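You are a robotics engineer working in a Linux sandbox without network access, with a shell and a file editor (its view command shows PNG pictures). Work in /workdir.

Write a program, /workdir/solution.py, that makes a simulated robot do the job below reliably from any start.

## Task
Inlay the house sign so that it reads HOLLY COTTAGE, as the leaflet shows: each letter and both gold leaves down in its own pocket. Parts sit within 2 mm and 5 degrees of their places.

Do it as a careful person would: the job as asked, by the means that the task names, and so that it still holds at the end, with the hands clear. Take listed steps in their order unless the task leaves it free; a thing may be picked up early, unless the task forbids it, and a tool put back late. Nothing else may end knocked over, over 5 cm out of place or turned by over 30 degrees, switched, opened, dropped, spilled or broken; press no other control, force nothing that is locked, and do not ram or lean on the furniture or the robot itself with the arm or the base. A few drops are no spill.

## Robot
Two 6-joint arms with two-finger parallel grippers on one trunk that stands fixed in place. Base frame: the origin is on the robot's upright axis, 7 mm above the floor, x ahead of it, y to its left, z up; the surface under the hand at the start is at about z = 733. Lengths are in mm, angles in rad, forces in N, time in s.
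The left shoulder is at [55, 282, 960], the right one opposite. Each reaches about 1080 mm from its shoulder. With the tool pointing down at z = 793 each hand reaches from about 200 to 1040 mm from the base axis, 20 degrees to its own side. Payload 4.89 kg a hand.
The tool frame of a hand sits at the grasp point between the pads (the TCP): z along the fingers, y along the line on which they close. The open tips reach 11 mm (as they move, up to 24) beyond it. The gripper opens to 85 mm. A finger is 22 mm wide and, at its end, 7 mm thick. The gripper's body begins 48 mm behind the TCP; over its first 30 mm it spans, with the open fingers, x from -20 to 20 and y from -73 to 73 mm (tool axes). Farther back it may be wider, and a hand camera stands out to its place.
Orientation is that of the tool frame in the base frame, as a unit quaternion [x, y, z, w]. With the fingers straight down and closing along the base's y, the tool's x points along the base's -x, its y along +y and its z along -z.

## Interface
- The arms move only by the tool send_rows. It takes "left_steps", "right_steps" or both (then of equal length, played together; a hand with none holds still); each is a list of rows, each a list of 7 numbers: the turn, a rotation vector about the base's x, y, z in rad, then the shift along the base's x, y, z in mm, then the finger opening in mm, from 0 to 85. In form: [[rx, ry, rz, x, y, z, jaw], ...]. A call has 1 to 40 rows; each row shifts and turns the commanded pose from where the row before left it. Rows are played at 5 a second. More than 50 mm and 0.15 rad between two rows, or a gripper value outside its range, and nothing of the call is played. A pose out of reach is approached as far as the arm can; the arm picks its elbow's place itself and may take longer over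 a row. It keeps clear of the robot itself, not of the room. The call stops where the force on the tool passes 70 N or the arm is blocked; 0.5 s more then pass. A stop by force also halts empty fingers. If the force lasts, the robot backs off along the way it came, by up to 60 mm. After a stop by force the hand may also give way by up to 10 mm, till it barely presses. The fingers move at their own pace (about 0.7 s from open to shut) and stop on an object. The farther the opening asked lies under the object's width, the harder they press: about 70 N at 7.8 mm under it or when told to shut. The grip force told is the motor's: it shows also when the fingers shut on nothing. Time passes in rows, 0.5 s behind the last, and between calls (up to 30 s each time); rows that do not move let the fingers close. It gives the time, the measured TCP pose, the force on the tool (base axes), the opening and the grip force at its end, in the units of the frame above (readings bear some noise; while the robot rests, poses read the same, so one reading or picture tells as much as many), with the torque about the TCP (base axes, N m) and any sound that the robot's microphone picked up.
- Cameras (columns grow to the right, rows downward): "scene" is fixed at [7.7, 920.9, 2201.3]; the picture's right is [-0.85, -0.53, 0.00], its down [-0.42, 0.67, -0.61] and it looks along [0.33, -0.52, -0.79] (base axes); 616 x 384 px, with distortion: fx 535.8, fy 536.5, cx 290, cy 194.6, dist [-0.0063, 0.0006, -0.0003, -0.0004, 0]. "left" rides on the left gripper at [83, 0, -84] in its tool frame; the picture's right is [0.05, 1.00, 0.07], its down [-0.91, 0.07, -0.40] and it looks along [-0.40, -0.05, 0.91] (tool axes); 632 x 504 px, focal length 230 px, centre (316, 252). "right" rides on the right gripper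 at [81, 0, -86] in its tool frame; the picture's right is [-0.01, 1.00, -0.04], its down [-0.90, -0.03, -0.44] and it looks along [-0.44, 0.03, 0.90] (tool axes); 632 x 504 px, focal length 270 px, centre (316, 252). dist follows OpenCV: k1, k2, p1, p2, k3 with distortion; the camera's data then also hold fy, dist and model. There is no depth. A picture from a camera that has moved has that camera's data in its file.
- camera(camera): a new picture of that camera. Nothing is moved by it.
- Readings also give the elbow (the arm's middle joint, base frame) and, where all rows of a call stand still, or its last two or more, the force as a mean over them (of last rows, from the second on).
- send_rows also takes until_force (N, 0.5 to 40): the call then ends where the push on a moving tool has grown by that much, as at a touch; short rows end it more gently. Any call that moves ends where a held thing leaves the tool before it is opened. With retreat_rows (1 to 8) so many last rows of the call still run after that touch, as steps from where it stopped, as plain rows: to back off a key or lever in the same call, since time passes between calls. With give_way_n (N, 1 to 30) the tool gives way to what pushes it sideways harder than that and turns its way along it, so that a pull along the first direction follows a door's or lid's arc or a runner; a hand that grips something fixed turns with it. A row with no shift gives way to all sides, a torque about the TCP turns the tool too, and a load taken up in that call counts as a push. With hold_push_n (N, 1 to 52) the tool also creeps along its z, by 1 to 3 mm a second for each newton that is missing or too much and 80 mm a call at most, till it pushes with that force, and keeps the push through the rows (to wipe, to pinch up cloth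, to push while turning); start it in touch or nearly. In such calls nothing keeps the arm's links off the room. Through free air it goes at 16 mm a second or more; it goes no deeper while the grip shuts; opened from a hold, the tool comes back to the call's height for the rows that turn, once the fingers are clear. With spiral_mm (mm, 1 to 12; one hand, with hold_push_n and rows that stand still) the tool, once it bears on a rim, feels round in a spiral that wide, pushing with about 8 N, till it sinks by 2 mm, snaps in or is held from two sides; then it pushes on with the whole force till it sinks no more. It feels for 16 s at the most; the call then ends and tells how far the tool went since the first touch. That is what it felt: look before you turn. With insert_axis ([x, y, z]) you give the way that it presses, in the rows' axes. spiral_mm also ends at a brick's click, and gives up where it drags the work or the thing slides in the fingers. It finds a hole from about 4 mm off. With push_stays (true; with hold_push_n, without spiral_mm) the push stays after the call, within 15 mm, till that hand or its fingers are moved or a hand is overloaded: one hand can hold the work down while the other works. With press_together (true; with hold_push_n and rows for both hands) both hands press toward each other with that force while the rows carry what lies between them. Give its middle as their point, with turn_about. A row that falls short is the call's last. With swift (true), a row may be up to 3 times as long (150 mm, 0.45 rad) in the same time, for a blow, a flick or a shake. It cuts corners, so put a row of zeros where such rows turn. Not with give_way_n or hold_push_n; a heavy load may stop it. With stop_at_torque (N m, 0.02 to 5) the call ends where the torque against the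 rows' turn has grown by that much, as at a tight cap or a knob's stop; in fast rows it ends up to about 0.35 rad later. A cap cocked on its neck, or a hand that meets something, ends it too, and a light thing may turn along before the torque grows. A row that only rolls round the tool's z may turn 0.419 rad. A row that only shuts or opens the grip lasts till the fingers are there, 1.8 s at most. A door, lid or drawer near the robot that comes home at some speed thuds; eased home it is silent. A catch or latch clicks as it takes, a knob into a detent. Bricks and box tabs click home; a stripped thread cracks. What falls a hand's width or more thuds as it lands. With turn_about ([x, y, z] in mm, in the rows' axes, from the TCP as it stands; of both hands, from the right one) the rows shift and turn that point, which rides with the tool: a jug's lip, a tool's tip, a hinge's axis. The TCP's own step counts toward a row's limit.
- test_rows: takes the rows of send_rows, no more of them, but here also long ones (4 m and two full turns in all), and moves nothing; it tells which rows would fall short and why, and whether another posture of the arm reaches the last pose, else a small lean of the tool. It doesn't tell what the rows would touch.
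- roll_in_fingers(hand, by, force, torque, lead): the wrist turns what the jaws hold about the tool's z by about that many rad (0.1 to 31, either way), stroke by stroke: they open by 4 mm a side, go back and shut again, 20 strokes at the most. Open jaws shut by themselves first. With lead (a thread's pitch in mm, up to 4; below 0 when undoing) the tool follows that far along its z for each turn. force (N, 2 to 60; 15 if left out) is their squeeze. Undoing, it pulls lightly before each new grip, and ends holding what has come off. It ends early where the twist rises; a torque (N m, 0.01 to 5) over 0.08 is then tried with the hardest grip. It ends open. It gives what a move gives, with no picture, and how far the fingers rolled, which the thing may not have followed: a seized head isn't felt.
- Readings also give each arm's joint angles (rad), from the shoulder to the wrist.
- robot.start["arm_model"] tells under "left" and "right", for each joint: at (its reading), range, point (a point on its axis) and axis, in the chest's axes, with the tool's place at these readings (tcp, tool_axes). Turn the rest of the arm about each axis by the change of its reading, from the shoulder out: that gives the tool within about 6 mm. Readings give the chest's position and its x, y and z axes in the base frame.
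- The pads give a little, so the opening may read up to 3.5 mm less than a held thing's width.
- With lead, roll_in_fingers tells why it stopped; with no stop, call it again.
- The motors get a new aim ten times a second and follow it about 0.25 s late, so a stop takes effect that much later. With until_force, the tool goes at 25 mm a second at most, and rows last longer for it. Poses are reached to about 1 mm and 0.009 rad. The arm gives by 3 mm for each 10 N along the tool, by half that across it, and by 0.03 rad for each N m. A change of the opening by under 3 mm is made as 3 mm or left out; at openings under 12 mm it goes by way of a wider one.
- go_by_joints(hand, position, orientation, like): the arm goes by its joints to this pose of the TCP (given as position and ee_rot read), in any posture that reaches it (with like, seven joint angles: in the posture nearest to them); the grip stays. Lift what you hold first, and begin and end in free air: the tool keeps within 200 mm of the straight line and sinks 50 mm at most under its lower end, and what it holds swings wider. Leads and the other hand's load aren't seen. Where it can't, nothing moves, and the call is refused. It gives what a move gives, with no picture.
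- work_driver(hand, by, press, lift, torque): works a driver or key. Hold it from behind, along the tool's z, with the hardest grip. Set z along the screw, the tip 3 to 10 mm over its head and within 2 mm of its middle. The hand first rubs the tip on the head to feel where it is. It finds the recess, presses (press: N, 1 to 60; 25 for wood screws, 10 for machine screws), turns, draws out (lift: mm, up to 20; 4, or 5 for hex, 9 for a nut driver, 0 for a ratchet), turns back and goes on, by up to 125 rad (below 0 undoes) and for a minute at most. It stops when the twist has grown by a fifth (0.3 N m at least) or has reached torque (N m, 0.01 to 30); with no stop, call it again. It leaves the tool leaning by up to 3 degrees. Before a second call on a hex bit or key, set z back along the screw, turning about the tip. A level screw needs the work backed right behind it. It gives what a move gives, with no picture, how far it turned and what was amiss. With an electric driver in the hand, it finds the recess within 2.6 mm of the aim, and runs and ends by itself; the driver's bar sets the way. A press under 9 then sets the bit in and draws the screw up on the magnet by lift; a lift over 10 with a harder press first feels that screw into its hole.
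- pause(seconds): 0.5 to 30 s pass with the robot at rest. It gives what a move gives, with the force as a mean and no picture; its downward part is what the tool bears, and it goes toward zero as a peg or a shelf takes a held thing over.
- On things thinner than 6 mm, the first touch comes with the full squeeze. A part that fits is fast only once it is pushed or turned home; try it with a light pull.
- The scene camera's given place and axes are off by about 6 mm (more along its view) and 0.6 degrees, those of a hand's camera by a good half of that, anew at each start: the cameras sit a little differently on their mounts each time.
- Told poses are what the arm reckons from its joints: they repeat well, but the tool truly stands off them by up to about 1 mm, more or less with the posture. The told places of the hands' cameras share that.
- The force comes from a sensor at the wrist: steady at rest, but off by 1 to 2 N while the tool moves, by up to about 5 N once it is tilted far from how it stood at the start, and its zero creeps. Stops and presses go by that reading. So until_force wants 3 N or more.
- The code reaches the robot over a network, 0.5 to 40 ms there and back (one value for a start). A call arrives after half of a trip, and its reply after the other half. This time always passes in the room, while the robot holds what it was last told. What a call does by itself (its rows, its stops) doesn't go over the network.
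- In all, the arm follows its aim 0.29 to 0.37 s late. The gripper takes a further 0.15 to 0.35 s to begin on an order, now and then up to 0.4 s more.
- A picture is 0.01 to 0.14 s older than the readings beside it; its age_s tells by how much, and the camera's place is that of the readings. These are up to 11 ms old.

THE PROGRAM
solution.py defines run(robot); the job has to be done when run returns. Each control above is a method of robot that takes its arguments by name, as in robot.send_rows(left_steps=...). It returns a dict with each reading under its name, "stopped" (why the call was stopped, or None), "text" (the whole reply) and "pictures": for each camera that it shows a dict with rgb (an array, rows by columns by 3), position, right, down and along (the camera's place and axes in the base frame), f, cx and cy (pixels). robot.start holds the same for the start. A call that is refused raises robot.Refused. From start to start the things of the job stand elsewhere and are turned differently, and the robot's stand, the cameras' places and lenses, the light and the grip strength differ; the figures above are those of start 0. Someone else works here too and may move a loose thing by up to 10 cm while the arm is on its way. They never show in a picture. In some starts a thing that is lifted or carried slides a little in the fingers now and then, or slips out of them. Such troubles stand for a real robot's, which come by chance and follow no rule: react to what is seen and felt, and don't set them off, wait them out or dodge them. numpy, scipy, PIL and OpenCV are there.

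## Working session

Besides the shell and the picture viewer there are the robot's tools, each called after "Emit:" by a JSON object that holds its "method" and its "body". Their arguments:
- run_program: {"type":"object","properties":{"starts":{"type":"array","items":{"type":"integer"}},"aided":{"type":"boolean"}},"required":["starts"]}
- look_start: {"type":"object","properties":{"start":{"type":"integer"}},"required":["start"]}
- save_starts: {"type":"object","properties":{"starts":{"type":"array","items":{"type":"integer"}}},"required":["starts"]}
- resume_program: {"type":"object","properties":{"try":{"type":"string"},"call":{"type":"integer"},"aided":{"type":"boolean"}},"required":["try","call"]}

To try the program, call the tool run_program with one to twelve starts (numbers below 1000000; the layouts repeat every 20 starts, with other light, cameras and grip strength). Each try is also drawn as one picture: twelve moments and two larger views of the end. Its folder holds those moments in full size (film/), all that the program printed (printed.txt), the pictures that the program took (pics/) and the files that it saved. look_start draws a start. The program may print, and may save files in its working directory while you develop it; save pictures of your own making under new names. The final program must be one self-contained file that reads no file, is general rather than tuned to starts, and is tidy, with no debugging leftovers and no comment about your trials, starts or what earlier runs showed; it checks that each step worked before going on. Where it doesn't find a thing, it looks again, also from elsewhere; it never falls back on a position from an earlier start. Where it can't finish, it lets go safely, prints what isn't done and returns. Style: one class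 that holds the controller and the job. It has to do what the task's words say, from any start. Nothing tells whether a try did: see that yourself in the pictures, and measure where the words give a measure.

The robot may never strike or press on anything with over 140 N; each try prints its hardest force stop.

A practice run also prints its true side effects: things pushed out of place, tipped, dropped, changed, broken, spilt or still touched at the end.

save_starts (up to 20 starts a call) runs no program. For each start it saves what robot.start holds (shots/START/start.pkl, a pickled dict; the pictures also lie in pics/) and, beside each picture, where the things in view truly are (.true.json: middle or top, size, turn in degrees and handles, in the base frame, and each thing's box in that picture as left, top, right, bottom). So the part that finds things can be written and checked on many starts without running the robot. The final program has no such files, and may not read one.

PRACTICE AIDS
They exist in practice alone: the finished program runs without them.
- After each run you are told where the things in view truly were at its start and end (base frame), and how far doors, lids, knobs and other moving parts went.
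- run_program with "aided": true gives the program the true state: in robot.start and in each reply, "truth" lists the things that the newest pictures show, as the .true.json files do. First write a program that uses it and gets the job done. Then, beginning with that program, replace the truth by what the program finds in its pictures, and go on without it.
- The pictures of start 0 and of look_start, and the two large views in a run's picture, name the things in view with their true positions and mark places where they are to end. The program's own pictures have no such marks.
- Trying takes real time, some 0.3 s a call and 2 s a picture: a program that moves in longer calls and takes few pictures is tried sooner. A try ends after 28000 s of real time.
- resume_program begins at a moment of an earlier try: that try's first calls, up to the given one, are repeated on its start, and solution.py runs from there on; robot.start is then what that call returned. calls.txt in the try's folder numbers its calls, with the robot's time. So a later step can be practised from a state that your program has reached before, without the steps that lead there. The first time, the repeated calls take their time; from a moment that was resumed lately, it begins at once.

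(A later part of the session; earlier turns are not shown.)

```bash
cd /workdir && cat dev/p2_ctrl.py
```

```text
class SignInlayer:
    """Drives both arms and does the job."""

    def __init__(self, robot):
        self.robot = robot
        self.state = robot.start
        self.hands = [self.describe_hand("left", 1), self.describe_hand("right", -1)]
        self.plaque = self.plaque_pose = self.leaflet = self.templates = None
        self.parts = []
        self.setbacks = []
        self.phantoms = []
        self.ground = grid(CHART_LOW, CHART_HIGH, CHART_STEP)
        self.bare = np.zeros(self.ground.shape[:2], bool)

    def describe_hand(self, name, side):
        base = np.add(self.state["chest position"], self.state["arm_model"][name]["point"][0])
        hand = SimpleNamespace(name=name, side=side, base=base, jaw=OPEN, parked=False,
                               correction=np.eye(4), level=None, wood=None, table=None,
                               readings=1, views=[])
        hand.aim = self.tool(hand)
        hand.mount = inv(hand.aim) @ told_pose(self.state["pictures"][name])
        return hand

    # ------------------------------------------------------------------------------ the arms

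    def tool(self, hand):
        turn = Rotation.from_quat(self.state[hand.name + "_ee_rot"]).as_rotvec()
        return pose(self.state[hand.name + "_position"], turn)

    def width(self, hand):
        return self.state[hand.name + "_width"]

    def holds(self, hand):
        return self.width(hand) > hand.jaw + SQUEEZE / 2

    @staticmethod
    def reach_left(hand, tool):
        """By how much the arm could stretch beyond this pose of the tool."""
        x, y, z = apply(tool, (0, 0, -242)) - hand.base
        out = np.sqrt(max(0, x * x + y * y - 133.5 ** 2))
        return 812 - np.hypot(out - 100 * abs(tool[2, 2]), z)

    @staticmethod
    def heading(hand, place):
        """Direction of the arm's plane; with the tool at this yaw the wrist is in mid-range."""
        x, y = place[:2] - hand.base[:2]
        return np.arctan2(y, x) + hand.side * np.arcsin(min(1, 133.5 / np.hypot(x, y)))

    def wrist(self, hand, tool):
        return wrap(yaw_of(tool @ DOWN) - self.heading(hand, tool[:3, 3]))

    def send(self, hand, rows, **options):
        """Plays rows and keeps track of the commanded pose; tells whether the tool arrived."""
        rows = [[float(value) for value in row] for row in rows]
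        self.state = self.robot.send_rows(**{hand.name + "_steps": rows}, **options)
        hand.jaw, hand.parked = rows[-1][6], False
        for row in rows:
            place = hand.aim[:3, 3]
            hand.aim = pose(place + row[3:6], row[:3]) @ pose(-place) @ hand.aim
        lag = offset(hand.aim, self.tool(hand))
        arrived = not self.state["stopped"] and norm(lag[:3]) < 9 and norm(lag[3:]) < 0.04
        if not arrived and not options or 'limit' in (self.state["stopped"] or ''): dbg('  BLOCKED', hand.name, lag, (self.state["stopped"] or '')[:110], self.tool(hand)[:3, 3])  #DBG
        if "hold_push_n" in options:
            push = self.state[hand.name + "_ft_force"][2] * (not self.state["stopped"])
            hand.aim[:3, 3] = raised(self.tool(hand), -ARM_GIVE * push)[:3, 3]
            hand.readings = 0
        elif "until_force" in options and not arrived:
            way = np.array(rows[0][3:6]) / norm(rows[0][3:6])
            hand.aim[:3, 3] += way * (way @ (self.tool(hand) - hand.aim)[:3, 3])
            hand.readings = min(hand.readings, 3)
        elif not arrived:
            hand.aim, hand.readings = self.tool(hand), 0
        return arrived

    def settle(self, hand):
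        """At rest in free air: averages the readings into what is known of the commanded pose."""
        lag = offset(hand.aim, self.tool(hand))
        if norm(lag[:3]) > 2.5: dbg('  resync', lag[:3], hand.readings)  #DBG
        hand.readings = hand.readings + 1 if norm(lag[:3]) < 2.5 else 1
        hand.aim = hand.aim @ pose(lag[:3] / hand.readings, lag[3:] / hand.readings)

    def poses_between(self, hand, start, end, pace):
        """Steps of a straight move that turns the wrist the way its range allows."""
        ends = []
        for tool in (start, end):
            yaw = self.heading(hand, tool[:3, 3]) + self.wrist(hand, tool)
            ends.append(np.r_[tool[:3, 3], yaw, offset(flat((0, 0, 0), yaw) @ DOWN, tool)[3:]])
        change = ends[1] - ends[0]
        count = max(norm(change[:3]) / pace, (abs(change[3]) + norm(change[4:])) / 0.14, 1)
        return [flat(step[:3], step[3]) @ DOWN @ pose(turn=step[4:])
                for step in np.linspace(*ends, int(np.ceil(count)) + 1)[1:]]

    def path(self, hand, targets, pace=45):
        return [tool for start, end in zip([hand.aim, *targets], targets)
                for tool in self.poses_between(hand, start, end, pace)]

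    def move(self, hand, *targets, jaw=None, pace=45, rest=0, **options):
        """Moves the tool through these poses; tells whether it arrived."""
        jaw = hand.jaw if jaw is None else jaw
        path = self.path(hand, targets, pace)
        rows = [[*Rotation.from_matrix(after[:3, :3] @ before[:3, :3].T).as_rotvec(),
                 *(after - before)[:3, 3], jaw] for before, after in zip([hand.aim] + path, path)]
        rows += [[0] * 6 + [jaw]] * rest
        return all(self.send(hand, rows[first:first + 40], **options)
                   for first in range(0, len(rows), 40))

    def travel(self, hand, target, jaw=None):
        """Moves the tool over everything on the table, and round the leaflet, to a pose."""
        height = self.plaque_pose[2, 3] + TRAVEL_HEIGHT
        up, over = (at_height(tool, max(height, tool[2, 3])) for tool in (hand.aim, target))
        routes = [[up, over]]
        for back in (60, 120, 180, 240):
            limit = max(380, max(up[0, 3], over[0, 3]) - back)
            routes.append([up, *(pose((min(0, limit - tool[0, 3]), 0, 0)) @ tool
                                 for tool in (up, over)), over])
        gaps = [min(map(self.leaflet_gap, self.path(hand, route, 20))) for route in routes]
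        route = next(route for route, gap in zip(routes, gaps) if gap >= min(20, max(gaps) - 2))
        if len(route) > 2: dbg('  detour', np.round(gaps))  #DBG
        arrived = self.move(hand, *route, target, jaw=jaw, rest=2)
        self.settle(hand)
        return arrived

    def set_jaw(self, hand, jaw):
        self.send(hand, [[0] * 6 + [jaw]] * 3)

    def park(self, hand):
        if not hand.parked:
            tool = flat(hand.base + (300, 130 * hand.side, 40), 0) @ DOWN
            if self.plaque is None:
                self.move(hand, tool)
            else:
                self.move(hand, raised(hand.aim, np.clip(tool[2, 3] - 100 - hand.aim[2, 3], 0, 60)))
                self.travel(hand, tool)
            hand.parked = True

    def use(self, hand):
        """Makes way for this hand and takes the plaque's height as this arm reckons it."""
        for other in self.hands:
            if other is not hand:
                self.park(other)
        if hand.level is not None:
            self.plaque_pose = at_height(self.plaque_pose, hand.level)

    # ------------------------------------------------------------------------------ the cameras

    def look(self, hand):
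        picture = self.robot.camera(camera=hand.name)["pictures"][hand.name]
        tool = told_pose(picture) @ inv(hand.mount)
        return keep(self, hand, make_view(picture, hand.correction, tool, self.width(hand)))  #DBG
        return make_view(picture, hand.correction, tool, self.width(hand))

    def viewpoint(self, hand, target, height, yaw):
        """A safe pose within reach that puts the camera about this high over a target."""
        ahead = hand.mount[0, 3] - 0.14 * height
        place = target + (ahead * np.cos(yaw), ahead * np.sin(yaw), height + hand.mount[2, 3])
        inward = (hand.base[:2] - place[:2]) / norm(hand.base[:2] - place[:2])
        place[:2] += inward * max(0, 20 - self.reach_left(hand, flat(place, yaw) @ DOWN))
        tools = [flat(place - (back, 0, 0), yaw) @ DOWN for back in range(0, 300, 10)]
        return max(tools, key=lambda tool: min(20, self.leaflet_gap(tool)))

    def look_at(self, hand, target, height, turn=0.0):
        self.use(hand)
        yaw = self.heading(hand, target) + turn
        self.travel(hand, self.viewpoint(hand, target, height, yaw), OPEN)
        return self.look(hand)

    def nearer_hand(self, place):
        return min(self.hands, key=lambda hand: norm(place[:2] - hand.base[:2]))

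    # ------------------------------------------------------------------------------ the plaque

    def overviews(self):
        """Pictures of the whole table, first those at hand and then from other places."""
        for hand in self.hands:
            yield make_view(self.robot.start["pictures"][hand.name], tool=hand.aim, jaw=OPEN)
        for aside in (50, 300):
            for hand in self.hands:
                self.use(hand)
                place = (600, aside * hand.side, ROUGH_TABLE_HEIGHT + 330)
                self.move(hand, flat(place, 0) @ DOWN, rest=2)
                yield self.look(hand)

    def locate_plaque(self):
        z = ROUGH_TABLE_HEIGHT + PLAQUE_THICKNESS
        for view in self.overviews():
            quality, frame, scale = find_plaque(view, z, np.arange(0.85, 1.11, 0.05))
            dbg('plaque', quality, frame[:3, 3], scale)  #DBG
            if quality > 0.65:
                eye = view.pose[2, 3]
                self.plaque = plaque_shape(scale * (eye - z) / (eye - frame[2, 3]))
                middle = unproject(view, project(view, frame[:3, 3]), z)
                self.plaque_pose = flat(middle, yaw_of(frame))
                return
        raise RuntimeError("the plaque was not found")

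    def sight_plaque(self, hand, height, turn):
        """Looks at the plaque: the camera's told pose and the plaque's pose in it, or None."""
        view = self.look_at(hand, self.plaque_pose[:3, 3], height, turn)
        frame, quality = fit_plaque(view, self.plaque, self.plaque_pose, PLAQUE_ANYWHERE,
                                    (14, 9, 6, 4, 2.5, 1.5))
        if quality < 0.6:
            frame = find_plaque(view, self.plaque_pose[2, 3], [self.plaque.scale])[1]
        frame, quality = fit_plaque(view, self.plaque, frame, PLAQUE_ANYWHERE, (2.5, 1.5, 1.5))
        if quality < 0.6:
            return None
        self.plaque_pose = levelled(frame)
        self.chart(hand, view)
        floors = np.vstack([apply(raised(frame, -2) @ pocket.pose, pocket.shape.face)
                            for pocket in self.plaque.pockets])
        hand.wood = hue_at(view, floors[in_sight(view, floors)])
        hand.views.append(view)
        return view.told, inv(view.pose) @ frame

    def touch_plaque(self, hand):
        """Feels the height of the plaque's top between the two rows of pockets."""
        tools = [self.plaque_pose @ pose((x, BETWEEN_ROWS * self.plaque.scale, tip_length(0))) @ way
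                 for x in (0, -60, 60, -120, 120) for way in (DOWN, DOWN @ HALF_TURN)]
        tool = min(tools, key=lambda tool: round(self.strain(hand, tool), 0))
        self.travel(hand, raised(tool, 22), jaw=0)
        self.move(hand, raised(tool, -22), pace=2, until_force=4)
        level = self.tool(hand)[2, 3] - tip_length(0) if self.state["stopped"] else None
        self.move(hand, raised(hand.aim, TRAVEL_HEIGHT))
        return level

    def calibrate(self, hand):
        """Finds how the hand's camera sits, and the plaque's size, from pictures and a touch."""
        for _ in range(4):
            sightings = [self.sight_plaque(hand, height, turn)
                         for height, turn in ((310, 0), (190, 1.8), (170, 0), (190, -1.8))]
            if sightings.count(None) > 1:
                continue
            _, self.plaque_pose, _, misfit = adjust_camera(sightings, self.plaque_pose)
            dbg('calib0', misfit, self.plaque_pose[:3, 3])  #DBG
            level = self.touch_plaque(hand) if misfit < 4 else None
            if level is None:
                continue
            sightings.append(self.sight_plaque(hand, 270, -0.9))
            correction, frame, growth, misfit = adjust_camera(sightings, self.plaque_pose, level)
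            dbg('calib', hand.name, offset(np.eye(4), correction), frame[:3, 3], str(round(self.plaque.scale * growth, 4)), misfit)  #DBG
            if misfit < 4:
                hand.correction, hand.level = correction, level
                self.plaque, self.plaque_pose = plaque_shape(self.plaque.scale * growth), frame
                return
        raise RuntimeError(f"the {hand.name} camera could not be calibrated on the plaque")

    def track_plaque(self, view, held=()):
        """Follows small shifts of the plaque; tells whether the picture shows it there."""
        frame, quality = fit_plaque(view, self.plaque, self.plaque_pose, PLAQUE_NEARBY,
                                    covered=[*self.inlaid(), *self.parts, *held])
        dbg('  plaque', fmt(offset(self.plaque_pose, frame)), quality)  #DBG
        if quality > 0.6:
            self.plaque_pose = at_height(levelled(frame), self.plaque_pose[2, 3])
        return quality > 0.6

    def review_plaque(self, hand):
        """Finds the plaque again from above, wherever it has been moved, and gives the picture."""
        self.use(hand)
        middle = self.plaque_pose[:3, 3]
        for height, turn in ((230, 0), (300, 1.2), (340, -1.2)):
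            yaw = self.heading(hand, middle) + turn
            self.travel(hand, self.viewpoint(hand, middle, height, yaw))
            view = self.look(hand)
            if self.track_plaque(view):
                return view
            quality, frame, _ = find_plaque(view, middle[2], [self.plaque.scale])
            if quality > 0.25:
                self.plaque_pose = at_height(levelled(frame), middle[2])
                if self.track_plaque(view):
                    return view
        raise RuntimeError("the plaque was not found again")

    def seat(self, pocket):
        """Pose of a part that is down in this pocket."""
        height = (PART_THICKNESS - POCKET_DEPTH) * self.plaque.scale
        return raised(self.plaque_pose @ pocket.pose, height)

    def part_in(self, pocket):
        return SimpleNamespace(kind=pocket.kind, shape=pocket.shape, pose=self.seat(pocket),
                               examiner=None, tumbled=False)

    def inlaid(self):
        return [self.part_in(pocket) for pocket in self.plaque.pockets if pocket.filled]

    def plaque_rim(self):
        return apply(self.plaque_pose, in_space(self.plaque.rim))[:, :2]

    def plaque_gap(self, place):
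        """Distance from the plaque's rim, below zero over the plaque."""
        return -cv2.pointPolygonTest(self.plaque_rim().astype(np.float32), tuple(place[:2]), True)

    # ------------------------------------------------------------------------------ the table

    def table_height(self):
        return self.plaque_pose[2, 3] - PLAQUE_THICKNESS * self.plaque.scale

    def chart(self, hand, view):
        """Notes where a picture shows bare table."""
        colour = table_colour(view, self.plaque_rim(), self.table_height())
        hand.table = hand.table if colour is None else colour
        if hand.table is not None:
            ground = in_space(self.ground, self.table_height())
            near = in_sight(view, ground) & (norm(ground - view.pose[:3, 3], axis=-1) < 480)
            self.bare[near] = bare_table(view, ground, hand.table)[near]

    def locate_leaflet(self):
        """Finds the leaflet in the calibration pictures, so that the hands can keep off it."""
        views = []
        for hand in self.hands:
            for view in hand.views + [make_view(self.robot.start["pictures"][hand.name])]:
                view.pose = view.told @ hand.correction
                views.append(view)
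        for hand, turn in product(self.hands[::-1], (2.6, -2.6)):
            self.leaflet = find_leaflet(views, self.table_height())
            dbg('leaflet', self.leaflet and (self.leaflet.pose[:2, 3], self.leaflet.half))  #DBG
            if self.leaflet and self.leaflet.half > 150:
                return
            place = self.plaque_pose[:3, 3] + (100, 80 * hand.side, 0)
            views.append(self.look_at(hand, place, 370, turn))

    def leaflet_gap(self, tool):
        """How far a hand at this pose keeps from the leaflet."""
        if self.leaflet is None:
            return np.inf
        border = max(30, LEAFLET_WIDTH - 2 * self.leaflet.half)
        gaps = leaflet_gaps(self.leaflet, apply(tool, HAND_BALLS[:, :3]), border)
        return min(gaps - HAND_BALLS[:, 3])

    def doubts(self, part):
        """How often such a part was thought to lie here and a closer look didn't bear it out."""
        return sum(other.kind == part.kind and distance(part.pose, other.pose) < 15
                   for other in self.phantoms)

    def is_loose_part(self, hand, fit):
        """Tells a loose part from a pocket, an inlaid part, print and chance edges."""
        view = fit.views[0]
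        sight = np.linspace(view.pose[:3, 3], fit.pose[:3, 3], 30)
        if self.leaflet and leaflet_gaps(self.leaflet, sight, 10).min() < 0:
            return False
        height = fit.pose[2, 3] - self.plaque_pose[2, 3]
        gap = self.plaque_gap(along_sight(view, fit.pose, -height)[:3, 3])
        if (height < 6 and gap < -5) or (height > 7 and gap > 35 and fit.match < 0.7):
            return False
        evident = fit.quality > 0.9 and fit.match > 0.55
        for pocket in self.plaque.pockets:
            seat = self.seat(pocket)
            above = fit.pose[2, 3] - seat[2, 3]
            if distance(along_sight(view, fit.pose, -above), seat) < 15:
                if pocket.filled and above < 10:
                    return False
                evident &= above > 2
        coloured = suits(fit.kind, hue_at(view, apply(fit.pose, fit.shape.face)) - hand.wood)
        return (evident or coloured) and fit.quality > 0.8 + 0.04 * self.doubts(fit)

    def scan(self, hand, view, centres, radius):
        """Adds the parts that a picture shows round points, and about as high, to those known."""
        self.chart(hand, view)
        found = distinct([fit for centre in centres
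                          for fit in find_parts(view, self.templates, centre, radius)
                          if self.is_loose_part(hand, fit)])
        dbg('  scan', view.n, ' '.join(f"{f.kind}({f.pose[0, 3]:.0f},{f.pose[1, 3]:.0f},{f.pose[2, 3] - self.table_height():.0f}|{f.quality:.2f},{f.match:.2f}" + (f",t{np.degrees(tilt_of(f.pose)):.0f})" if tilt_of(f.pose) > .15 else ')') for f in found))  #DBG
        self.parts = found + [part for part in self.parts
                              if not any(overlap(part, fit) for fit in found)]
        return found

    def levels(self, place):
        """Where the top of a part would be if it lay at this place on the table or the plaque."""
        return [in_space(place[:2], z + PART_THICKNESS * self.plaque.scale + 3)
                for z in (self.table_height(), self.plaque_pose[2, 3])]

    def survey(self, hand, place):
        """Looks for parts on the table round a place."""
        low = self.levels(place)[0]
        self.scan(hand, self.look_at(hand, low, 240), [low], 290)

    def search(self, hand, place, turn=0.0):
        """Looks for parts round a place, on the table as well as on the plaque."""
        low, high = self.levels(place)
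        self.scan(hand, self.look_at(hand, high, 180, turn), [low, high], 200)

    def loose(self, kind):
        return [part for part in self.parts if part.kind == kind]

    def find(self, kind):
        """Searches from ever more places till a part of this kind is known."""
        places = [self.plaque_pose[:3, 3] + (ahead, aside * side, 0)
                  for ahead, aside in SEARCH_PLACES for side in (1, -1)]
        for turn in (0.0, 2.0):
            for place in places:
                if self.loose(kind):
                    return True
                place[0] = max(place[0], 380)
                self.search(self.nearer_hand(place), place, turn)
        return bool(self.loose(kind))
```

```bash
cd /workdir && cat dev/p3_job.py; cat dev/dbg.py; cat dev/mk.sh; cat dev/ed.py; cat dev/L.py; cat dev/t_tb.py
```

```text
    # ------------------------------------------------------------------------------ planning

    def strain(self, hand, tool):
        """How awkward a pose is for an arm; infinite if it can't work there."""
        reach = min(self.reach_left(hand, raised(tool, lift)) for lift in (0, TRAVEL_HEIGHT))
        wrist, gap = abs(self.wrist(hand, tool)), self.leaflet_gap(tool)
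        lowest = min(apply(tool, BODY_BALLS[:, :3])[:, 2] - BODY_BALLS[:, 3])
        if reach < 8 or wrist > WRIST_RANGE or gap < -15 or lowest < self.plaque_pose[2, 3]:
            return np.inf
        failures = sum(2 + (other is hand) for other, failed in self.setbacks
                       if distance(failed, tool) < 15 and abs(failed[:3, 1] @ tool[:3, 1]) > 0.97)
        return (max(0, 40 - reach) / 15 + max(0, wrist - 2.5) + wrist / 20 + max(0, 15 - gap) / 4
                + 15 * max(0, abs(tool[2, 1]) - 0.2) + 15 * max(0, tilt_of(tool) - 0.46) + failures)

    def options(self, part, place):
        """Every way for a hand to grip or let go of a part at a place, with its cost."""
        others = [other for other in self.parts + self.inlaid() if other is not part]
        rims = np.vstack([apply(self.plaque_pose, along_outline([self.plaque.rim], 2, 0)[0])]
                         + [apply(other.pose, other.shape.rim) for other in others])
        obstacles = rims[norm(rims - place[:3, 3], axis=1) < 60]
        options = []
        for grasp in inlaying_grasps(part.shape):
            room = finger_room(place, grasp, obstacles)
            for hand in self.hands:
                cost = self.strain(hand, place @ grasp.tool) if room > 2 else np.inf
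                cost += grasp.cost / 2 + max(0, 6 - room) + 0.2 * hand.parked
                options.append(SimpleNamespace(hand=hand, part=part, grasp=grasp, place=place,
                                               jaw=grasp.width + min(room, 8), cost=cost))
        return options

    def free_spots(self):
        """Bare places on the table where a part can be laid down, the handiest first."""
        room = CHART_STEP * cv2.distanceTransform(self.bare.astype(np.uint8), cv2.DIST_L2, 5)
        patches = cv2.connectedComponents((room > 15).astype(np.uint8))[1]
        around = filled([(widened(self.plaque_rim(), 60) - CHART_LOW) / CHART_STEP], room.shape)
        roomy = (room > 48) & np.isin(patches, patches[around > 0])
        spots = [spot for spot in self.ground[::8, ::8][roomy[::8, ::8]]
                 if 370 < spot[0] < 800 and self.plaque_gap(spot) > 55
                 and all(norm(spot - part.pose[:2, 3]) > 80 for part in self.parts)]
        return sorted(spots, key=lambda spot: norm(spot - (500, 0)))[:20]

    def lay_down_plan(self, take, then=None):
        """Where to lay a part down so that the option given as then can be used on it next."""
        height = self.table_height() + take.part.shape.thickness
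        places = [flat((*spot, height), yaw) for spot in self.free_spots()
                  for yaw in np.radians(np.arange(0, 360, 45))]
        costs = [sum(self.strain(way.hand, place @ way.grasp.tool) for way in (take, then) if way)
                 + index / 200 for index, place in enumerate(places)]
        if min(costs, default=np.inf) == np.inf:
            return []
        cost = take.cost + (then.cost if then else 20) + min(costs) + 5
        give = SimpleNamespace(place=places[np.argmin(costs)], jaw=take.grasp.width + 10)
        return [SimpleNamespace(take=take, give=give, direct=False, cost=cost)]

    def plan(self, pocket):
        """The best next carry: into the pocket, to the table for a new grip, or to make room."""
        def cheapest(options):
            return min(options, key=lambda option: option.cost)

        plans = []
        for part in self.loose(pocket.kind):
            takes, gives = self.options(part, part.pose), self.options(part, self.seat(pocket))
            for take in takes:
                take.cost -= part.examiner is take.hand
            plans += [SimpleNamespace(take=take, give=give, direct=True, cost=take.cost + give.cost)
                      for take, give in zip(takes, gives)]
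            if cheapest(plans).cost > 5:
                plans += self.lay_down_plan(cheapest(takes), cheapest(gives))
            for other in self.parts * int(cheapest(plans).cost > 20):
                gap = min(distance(other.pose, place) for place in (part.pose, self.seat(pocket)))
                if other is not part and gap < 70:
                    plans += self.lay_down_plan(cheapest(self.options(other, other.pose)))
        best = cheapest(plans)
        dbg(' plan', best.take.hand.name, best.take.part.kind, best.take.part.pose[:2, 3].round(), 'sides', round(np.degrees(yaw_of(best.take.grasp.tips))), 'rest', round(np.degrees(np.arccos(best.take.grasp.rest[2, 2].clip(-1, 1)))), 'gcost', best.take.grasp.cost, 'direct', best.direct, best.cost)  #DBG
        return best if best.cost < np.inf else None

    # ------------------------------------------------------------------------------ handling

    def forget(self, part):
        self.parts = [other for other in self.parts if other is not part]

    def examine(self, take):
        """Looks at a part and its neighbours from above."""
        hand, part = take.hand, take.part
        self.use(hand)
        middle, yaw = part.pose[:3, 3], yaw_of(part.pose @ take.grasp.tool @ DOWN)
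        doubts = self.doubts(part)
        aside = flat((0, 0, 0), 2.4 * doubts)[:3, 0] * 40 * (doubts > 0)
        self.travel(hand, self.viewpoint(hand, middle + aside, 165, yaw), OPEN)
        view = self.look(hand)
        self.forget(part)
        if self.plaque_gap(middle) < 0 and not self.track_plaque(view, [part]):
            self.review_plaque(hand)
        low = self.levels(middle)[0]
        found = self.scan(hand, view, [low] + [middle] * int(middle[2] > low[2] + 5), 135)
        for fit in found:
            if distance(fit.pose, part.pose) < 40:
                fit.examiner = hand
        if all(fit.kind != part.kind for fit in found):
            dbg('  PHANTOM')  #DBG
            self.phantoms.append(part)
            self.search(hand, middle)

    def measure(self, view, part):
        """Pose of a lying part from a close picture together with the one from above."""
        close = fit_part([view], part.shape, part.pose, LYING, (6, 4, 3, 2))
        ways = [close.pose] + [close.pose @ HALF_TURN] * (part.kind in NEARLY_SYMMETRIC)
        fits = [fit_part([view, part.views[0]], part.shape, way, COCKED) for way in ways]
        fit = max(fits, key=lambda fit: fit.quality)
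        dbg('  measure', view.n, fmt(offset(part.pose, fit.pose)), 'tilt', np.degrees(tilt_of(fit.pose)), 'h', fit.pose[2, 3] - self.table_height() - part.shape.thickness, close.quality, np.array([f.quality for f in fits]))  #DBG
        if tilt_of(fit.pose) < 0.045:
            fit = fit_part(fit.views, part.shape, levelled(fit.pose), LEVEL, (2, 1.5))
        return fit if min(fit.quality, close.quality) > 0.7 else None

    def pick(self, take):
        """Takes a last look at a part and grips it; gives its pose in the tool's frame, or None."""
        hand, grasp = take.hand, take.grasp
        over = pose((0, 0, HOVER_HEIGHT)) @ grasp.tool
        if not self.travel(hand, take.part.pose @ over, VIEWING_JAW):
            self.setbacks.append((hand, take.part.pose @ grasp.tool))
            return None
        view = self.look(hand)
        for pocket in self.plaque.pockets:
            if pocket.kind == take.part.kind and distance(self.seat(pocket), take.part.pose) < 5:
                pocket.filled = self.shows_seated([view, take.part.views[0]], pocket)
                if pocket.filled:
                    self.forget(take.part)
                    return None
        part = self.measure(view, take.part)
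        if part is None:
            dbg('  MEASURE FAILED')  #DBG
            self.phantoms.append(take.part)
            take.part.examiner = None
            return None
        change, take.part.pose = offset(take.part.pose, part.pose), part.pose
        if norm(change[:2]) > 5 or norm(change[3:]) > 0.2:
            return None
        take.part.examiner = None
        self.move(hand, part.pose @ over, jaw=take.jaw, rest=4)
        self.move(hand, part.pose @ grasp.tool, pace=5, until_force=6)
        if norm(offset(part.pose @ grasp.tool, self.tool(hand))[:3]) < 4:
            self.set_jaw(hand, grasp.width - SQUEEZE)
            dbg('  grip', grasp.width, self.width(hand), self.state[hand.name + '_grasp_force'], self.state[hand.name + '_ft_force'])  #DBG
            if abs(self.width(hand) - grasp.width) < 2.5:
                self.forget(take.part)
                miss = offset(part.pose @ grasp.tool, self.tool(hand))
                return pose(-miss[:3] * (1, 0, 1)) @ inv(grasp.tool)
        dbg('  PICK FAILED', fmt(offset(part.pose @ grasp.tool, self.tool(hand))), self.state['stopped'])  #DBG
        self.setbacks.append((hand, part.pose @ grasp.tool))
        self.let_go(hand, take.jaw)
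        return None

    def let_go(self, hand, jaw):
        """Takes the push off, opens the fingers a little and withdraws upward."""
        if hand.aim[2, 3] < self.tool(hand)[2, 3] - 0.7:
            self.move(hand, at_height(hand.aim, self.tool(hand)[2, 3]))
        self.set_jaw(hand, jaw)
        self.move(hand, raised(hand.aim, 22))
        self.move(hand, raised(hand.aim, 14), jaw=VIEWING_JAW, rest=3)
        self.settle(hand)

    def lose(self, hand, kind):
        """Looks for a part that has left the fingers."""
        dbg('  LOST', kind, hand.aim[:3, 3], self.width(hand), self.state['text'][-300:])  #DBG
        place, known = hand.aim[:3, 3], len(self.loose(kind))
        for turn in (0.0, 2.0, -2.0):
            self.search(hand, place, turn)
            if len(self.loose(kind)) > known:
                return

    def lay_down(self, take, give, grip):
        hand = take.hand
        self.travel(hand, raised(give.place, 30) @ inv(grip))
        if not self.holds(hand):
            return self.lose(hand, take.part.kind)
        self.move(hand, raised(hand.aim, self.table_height() + take.part.shape.thickness - 6
                               - (hand.aim @ grip)[2, 3]), pace=4, until_force=5)
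        take.part.pose = self.tool(hand) @ grip
        self.parts.append(take.part)
        self.let_go(hand, give.jaw)

    def lower(self, hand, grip, target):
        """Steers the held part to just over a place on the plaque's top and lets it touch."""
        over = raised(target, 2) @ inv(grip)
        if hand.aim[2, 3] < over[2, 3] + 6:
            self.move(hand, at_height(hand.aim, over[2, 3] + 1.5), over)
        else:
            self.move(hand, at_height(over, hand.aim[2, 3] - 4))
            if not self.move(hand, over, pace=5, until_force=5):
                return
        for _ in range(4):
            part = self.tool(hand) @ grip
            miss, turn = (target - part)[:2, 3], wrap(yaw_of(target) - yaw_of(part))
            dbg('  over', np.r_[miss, np.degrees(turn), np.degrees(tilt_of(part)), (part - target)[2, 3]])  #DBG
            if norm(miss) < 0.25 and abs(turn) < 0.006:
                break
            self.move(hand, flat(part[:3, 3] + in_space(0.8 * miss), 0.8 * turn)
                      @ pose(-part[:3, 3]) @ hand.aim)
        self.move(hand, raised(hand.aim, -13), pace=1.5, until_force=5)

    def height(self, hand, grip, pocket):
        """How far the held part is above its seat."""
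        return (self.tool(hand) @ grip - self.seat(pocket))[2, 3]

    def press(self, hand, **options):
        self.send(hand, [[0] * 6 + [hand.jaw]] * 8, hold_push_n=9, insert_axis=[0, 0, -1],
                  **options)

    def feel_in(self, hand, grip, pocket):
        """Tries the held part at and close around its pocket; tells whether it has sunk in."""
        depth = POCKET_DEPTH * self.plaque.scale
        axes = flat((0, 0, 0), yaw_of(hand.aim @ DOWN))
        for ahead, aside, turn in TRIAL_OFFSETS:
            target = pose(apply(axes, (ahead, aside, depth))) @ self.seat(pocket)
            self.lower(hand, grip, target @ flat((0, 0, 0), turn))
            dbg('  touch', apply(inv(axes), (self.tool(hand) @ grip - self.seat(pocket))[:3, 3]), ahead, aside, turn)  #DBG
            if 1.8 < self.height(hand, grip, pocket) < depth + 2.5 and self.holds(hand):
                self.press(hand)
                dbg('  push', apply(inv(axes), (self.tool(hand) @ grip - self.seat(pocket))[:3, 3]), self.state[hand.name + '_ft_force'])  #DBG
            if not (depth / 2 < self.height(hand, grip, pocket) < depth + 2.5 and self.holds(hand)):
                break
        else:
            self.lower(hand, grip, raised(self.seat(pocket), depth))
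            self.press(hand, spiral_mm=2.5)
            dbg('  SPIRAL', (self.tool(hand) @ grip - self.seat(pocket))[:3, 3], self.state['stopped'])  #DBG
        return self.height(hand, grip, pocket) < depth / 2 and self.holds(hand)

    def insert(self, take, give, grip, pocket):
        """Carries a part to its pocket, feels it in, lets go and checks how it sits."""
        hand, shape = take.hand, pocket.shape
        depth = POCKET_DEPTH * self.plaque.scale
        for _ in range(4):
            self.travel(hand, raised(self.seat(pocket), 32) @ inv(grip))
            if not self.holds(hand):
                return self.lose(hand, shape.kind)
            view = self.look(hand)
            held = fit_held_part(view, shape, view.tool @ grip)
            slid = norm(offset(view.tool @ grip, held.pose)[:3]) > 1.6
            dbg('  SLID' if slid else '  held', view.n, fmt(offset(view.tool @ grip, held.pose)), held.quality, self.width(hand))  #DBG
            grip = inv(view.tool) @ held.pose
            if not self.track_plaque(view, [held]):
                dbg('  REVIEW')  #DBG
                self.review_plaque(hand)
            elif slid:
                # One picture leaves the part's distance open; a touch beside the pocket settles it.
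                self.lower(hand, grip, pose(2.2 * view.tool[:3, 1]) @ raised(self.seat(pocket), depth))
                rise = depth - self.height(hand, grip, pocket)
                dbg('  probe', rise)  #DBG
                if abs(rise) < 6:
                    grip = inv(view.tool) @ along_sight(view, held.pose, rise)
            elif self.feel_in(hand, grip, pocket):
                break
            else: dbg('  RETRY')  #DBG
        else:
            self.setbacks.append((hand, self.seat(pocket) @ take.grasp.tool))
            self.travel(hand, raised(self.seat(pocket), 32) @ inv(grip))
            self.lower(hand, grip, raised(self.seat(pocket), depth))
        self.let_go(hand, give.jaw)
        view = self.look(hand)
        self.note_seating(pocket, self.track_plaque(view, [self.part_in(pocket)])
                          and self.shows_seated([view], pocket))

    def note_seating(self, pocket, seated):
        """Books a pocket as filled, or else its part as lying loose on it."""
        pocket.filled = seated
        self.parts = [part for part in self.parts
                      if part.kind != pocket.kind or distance(part.pose, self.seat(pocket)) > 5]
        if not seated:
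            dbg('  UNSEATED', pocket.kind)  #DBG
            self.parts.append(self.part_in(pocket))

    def shows_seated(self, views, pocket):
        """Whether pictures show a part level, at full depth and squarely in this pocket."""
        seat = self.seat(pocket)
        fit = free = fit_part(views, pocket.shape, seat, COCKED, (6, 4, 3, 2, 1.5))
        if len(views) == 1:
            fit = fit_part(views, pocket.shape, seat, IN_PLANE, (3, 2, 1.5))
        miss = offset(seat, fit.pose)
        dbg('  seat', fmt(miss), fit.quality, free.quality, len(views))  #DBG
        return (fit.quality > max(0.65, free.quality - 0.08) and norm(miss[:2]) < 1.5
                and abs(miss[2]) < 1.8 and norm(miss[3:]) < 0.07)

    # ------------------------------------------------------------------------------ the job

    def prepare(self):
        """Finds the plaque, the leaflet and the parts."""
        self.locate_plaque()
        for hand in self.hands:
            self.calibrate(hand)
        self.locate_leaflet()
        self.templates = part_templates([part_shape(kind, self.plaque.scale) for kind in OUTLINES])
        for hand, (ahead, aside) in product(self.hands[::-1], SURVEY_PLACES):
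            self.survey(hand, self.plaque_pose[:3, 3] + (ahead, aside * hand.side, 0))
        dbg('PARTS', ''.join(sorted(p.kind[0] for p in self.parts)))  #DBG

    def inlay(self, pocket):
        if not pocket.filled: dbg('==', pocket.kind)  #DBG
        for _ in range(16):
            if pocket.filled or not self.find(pocket.kind):
                return
            plan = self.plan(pocket)
            if plan is None:
                return
            if plan.take.part.examiner is not plan.take.hand:
                self.examine(plan.take)
                continue
            self.use(plan.take.hand)
            grip = self.pick(plan.take)
            if grip is not None and plan.direct:
                self.insert(plan.take, plan.give, grip, pocket)
            elif grip is not None:
                self.lay_down(plan.take, plan.give, grip)

    def inspect(self):
        """Checks every pocket once more, from two places above the plaque."""
        hand = min(self.hands, key=lambda hand: hand.parked)
        self.review_plaque(hand)
        across = yaw_of(self.plaque_pose) + np.pi / 2 - self.heading(hand, self.plaque_pose[:3, 3])
        views = [self.look_at(hand, apply(self.plaque_pose, (x, BETWEEN_ROWS, 0)), 215,
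                              wrap(2 * across) / 2) for x in (-45, 45)]
        for pocket in self.plaque.pockets:
            outline = apply(self.seat(pocket), pocket.shape.points)
            showing = [view for view in views if in_sight(view, outline).mean() > 0.9]
            if showing:
                self.note_seating(pocket, self.shows_seated(showing, pocket))

    def withdraw(self):
        """Sets down whatever is still held and takes the hands out of the way."""
        for hand in self.hands:
            if self.holds(hand):
                drop = hand.aim[2, 3] - self.table_height()
                self.move(hand, raised(hand.aim, -drop), pace=5, until_force=5)
                self.let_go(hand, min(OPEN, self.width(hand) + 6))
        for hand in self.hands:
            self.park(hand)

    def missing(self):
        if self.plaque is None:
            return [kind for row in STEPS for kind, *_ in row]
        return [pocket.kind for pocket in self.plaque.pockets if not pocket.filled]

    def work(self):
        try:
            self.prepare()
            for _ in range(3):
                for pocket in self.plaque.pockets:
                    self.inlay(pocket)
                self.inspect()
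                if not self.missing():
                    break
        except (RuntimeError, self.robot.Refused) as trouble:
            print("Stopped:", trouble)
        self.withdraw()
        missing = self.missing()
        print("Not inlaid: " + ", ".join(missing) if missing else "All parts are in their pockets.")


def run(robot):
    SignInlayer(robot).work()


import pickle, time, traceback
np.set_printoptions(suppress=True, linewidth=200, precision=2)
VIEWS = []
LOG = []
FITS = []
JOB = []
def fmt(o): return str(np.r_[o[:3], np.degrees(o[3:])].round(2))
def dbg(*a):
    t = JOB[0].state['time_s'] if JOB else 0
    LOG.append(f'{t:5.0f} ' + ' '.join(f'{x:.2f}' if isinstance(x, (float, np.floating)) else str(x) for x in a))
def keep(job, hand, view):
    view = keep2(job, hand, view)
    if job.state["time_s"] > 1400 or sum(l.split()[1].isupper() for l in LOG) > 25: raise KeyError("watchdog")
    return view
def keep2(job, hand, view):
    d = dict(vars(view)); d['rgb'] = None; d['hand'] = hand.name; d['plaque_pose'] = job.plaque_pose; d['scale'] = job.plaque and job.plaque.scale
    d['t'] = job.state['time_s']; d['filled'] = job.plaque and [p.filled for p in job.plaque.pockets]
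    VIEWS.append(d); view.n = len(VIEWS) - 1
    return view
def run(robot):
    job = SignInlayer(robot); JOB[:] = [job]; t0 = time.time(); c0 = time.process_time()
    try:
        job.work()
    except Exception:
        dbg('CRASH', traceback.format_exc()); print(traceback.format_exc()[-300:])
    finally:
        open('log.txt', 'w').write('\n'.join(LOG) + '\n')
        pickle.dump(dict(views=VIEWS, bare=np.packbits(job.bare), leaflet=job.leaflet and vars(job.leaflet), wood={h.name: h.wood for h in job.hands}, table={h.name: h.table for h in job.hands}, plaque_pose=job.plaque_pose, scale=job.plaque and job.plaque.scale), open('log.pkl', 'wb'))
        print(' '.join(l.split()[0]+':'+l.split()[1] for l in LOG if l.split()[1].isupper() and l.split()[1]!='PARTS'))
        print('sim', job.state['time_s'], 'real', round(time.time() - t0), 'cpu', round(time.process_time() - c0), 'pics', len(VIEWS))
#!/bin/sh
# mk.sh        -> debug build ;  mk.sh final -> clean build
cd /workdir
cat dev/p0_head.py dev/p1_vision.py dev/p2_ctrl.py dev/p3_job.py dev/dbg.py > dev/V.py
if [ "$1" = final ]; then cat dev/p0_head.py dev/p1_vision.py dev/p2_ctrl.py dev/p3_job.py | grep -v '#DBG' > solution.py; else cp dev/V.py solution.py; fi
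python3 -c "import ast;ast.parse(open('/workdir/solution.py').read())"

H,Vi,C,J=['/workdir/dev/'+n for n in ('p0_head.py','p1_vision.py','p2_ctrl.py','p3_job.py')]
def sub(f,a,b):
    s=open(f).read(); assert s.count(a)==1,(s.count(a),a); open(f,'w').write(s.replace(a,b))
def between(f,a,b,new):
    s=open(f).read(); i=s.index(a); j=s.index(b,i+1) if b else len(s); open(f,'w').write(s[:i]+new+s[j:])
import sys,glob,pickle,json; sys.path.insert(0,'/workdir/dev')
from V import *
from truth import *
def load(run):
    d=pickle.load(open(f'/workdir/runs/{run}/log.pkl','rb'))
    files=sorted([f for f in glob.glob(f'/workdir/runs/{run}/pics/*.png') if not f.split('/')[-1].startswith('000')],key=lambda f:int(f.split('/')[-1].split('_')[0]))
    d['files']=files
    def view(i):
        v=SimpleNamespace(**d['views'][i])
        if 'jpg' in d['views'][i]: v.rgb=cv2.imdecode(v.jpg,1).astype(np.float32)
        else: v.rgb=cv2.imread(files[i-len(d['views'])  if i>=0 else i])[...,::-1].astype(np.float32)
        return v
    d['view']=view
    return SimpleNamespace(**d)
def draw(img,v,shape,P,col=(0,255,0),k=1,o=(0,0)):
    for r in shape.rings:
        p=(project(v,apply(P,in_space(r)))-o+.5)*k-.5
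        cv2.polylines(img,[np.round(p*16).astype(np.int32)],True,col,1,cv2.LINE_AA,4)
def save(name,img): cv2.imwrite('/workdir/out/'+name,np.clip(img,0,255).astype(np.uint8)[...,::-1])
def sheet(tiles,n):
    tiles=tiles+[np.zeros_like(tiles[0])]*(-len(tiles)%n)
    return np.vstack([np.hstack(tiles[i:i+n]) for i in range(0,len(tiles),n)])
from L import *
import time
def hunt(R,ids,kind,parts=(),show=3,radius=120):
    vs=[R.view(i) for i in ids]; P=vs[0].plaque_pose; pl=plaque_shape(R.scale); sh=part_shape(kind,R.scale); tz=P[2,3]-PLAQUE_THICKNESS*R.scale
    inl=[SimpleNamespace(shape=p.shape,pose=raised(P@p.pose,(PART_THICKNESS-POCKET_DEPTH)*R.scale)) for p,f in zip(pl.pockets,vs[0].filled) if f]
    c=np.r_[vs[0].pose[:2,3],tz+32]
    h=relief(c,tz,[(apply(P,in_space(pl.rim))[:,:2],P[2,3])],inl)
    t=time.time(); find_tumbled(vs,sh,c,radius,R.wood[vs[0].hand],lambda p:(p[...,2]<h(p)-6).mean(1)<.1); F=list(FITS); print('time',time.time()-t,len(F))
    for f in F[:12]: print('  ',f.quality.round(2),(apply(f.pose,(0,0,-8))-(0,0,tz)).round(1),f.pose[:3,2],f.pose[:3,1])
    tiles=[]
    for v in vs:
        f=F[0]; c=project(v,f.pose[:3,3]).round().astype(int); k=3
        img=cv2.resize(cv2.getRectSubPix(v.rgb.astype(np.uint8),(121,121),(float(c[0]),float(c[1]))),None,fx=k,fy=k,interpolation=cv2.INTER_CUBIC)
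        for p in (project(v,apply(f.pose,clear_edges(v,sh,f.pose,'tumbled')[0]))-c+60.5)*k-.5: cv2.circle(img,tuple(p.round().astype(int).tolist()),1,(255,0,0),-1)
        tiles.append(img)
    return F,tiles
if __name__=='__main__':
    R=load(sys.argv[1]); F,tiles=hunt(R,[int(a) for a in sys.argv[3:]],sys.argv[2]); save('a.png',sheet(tiles,4))
```

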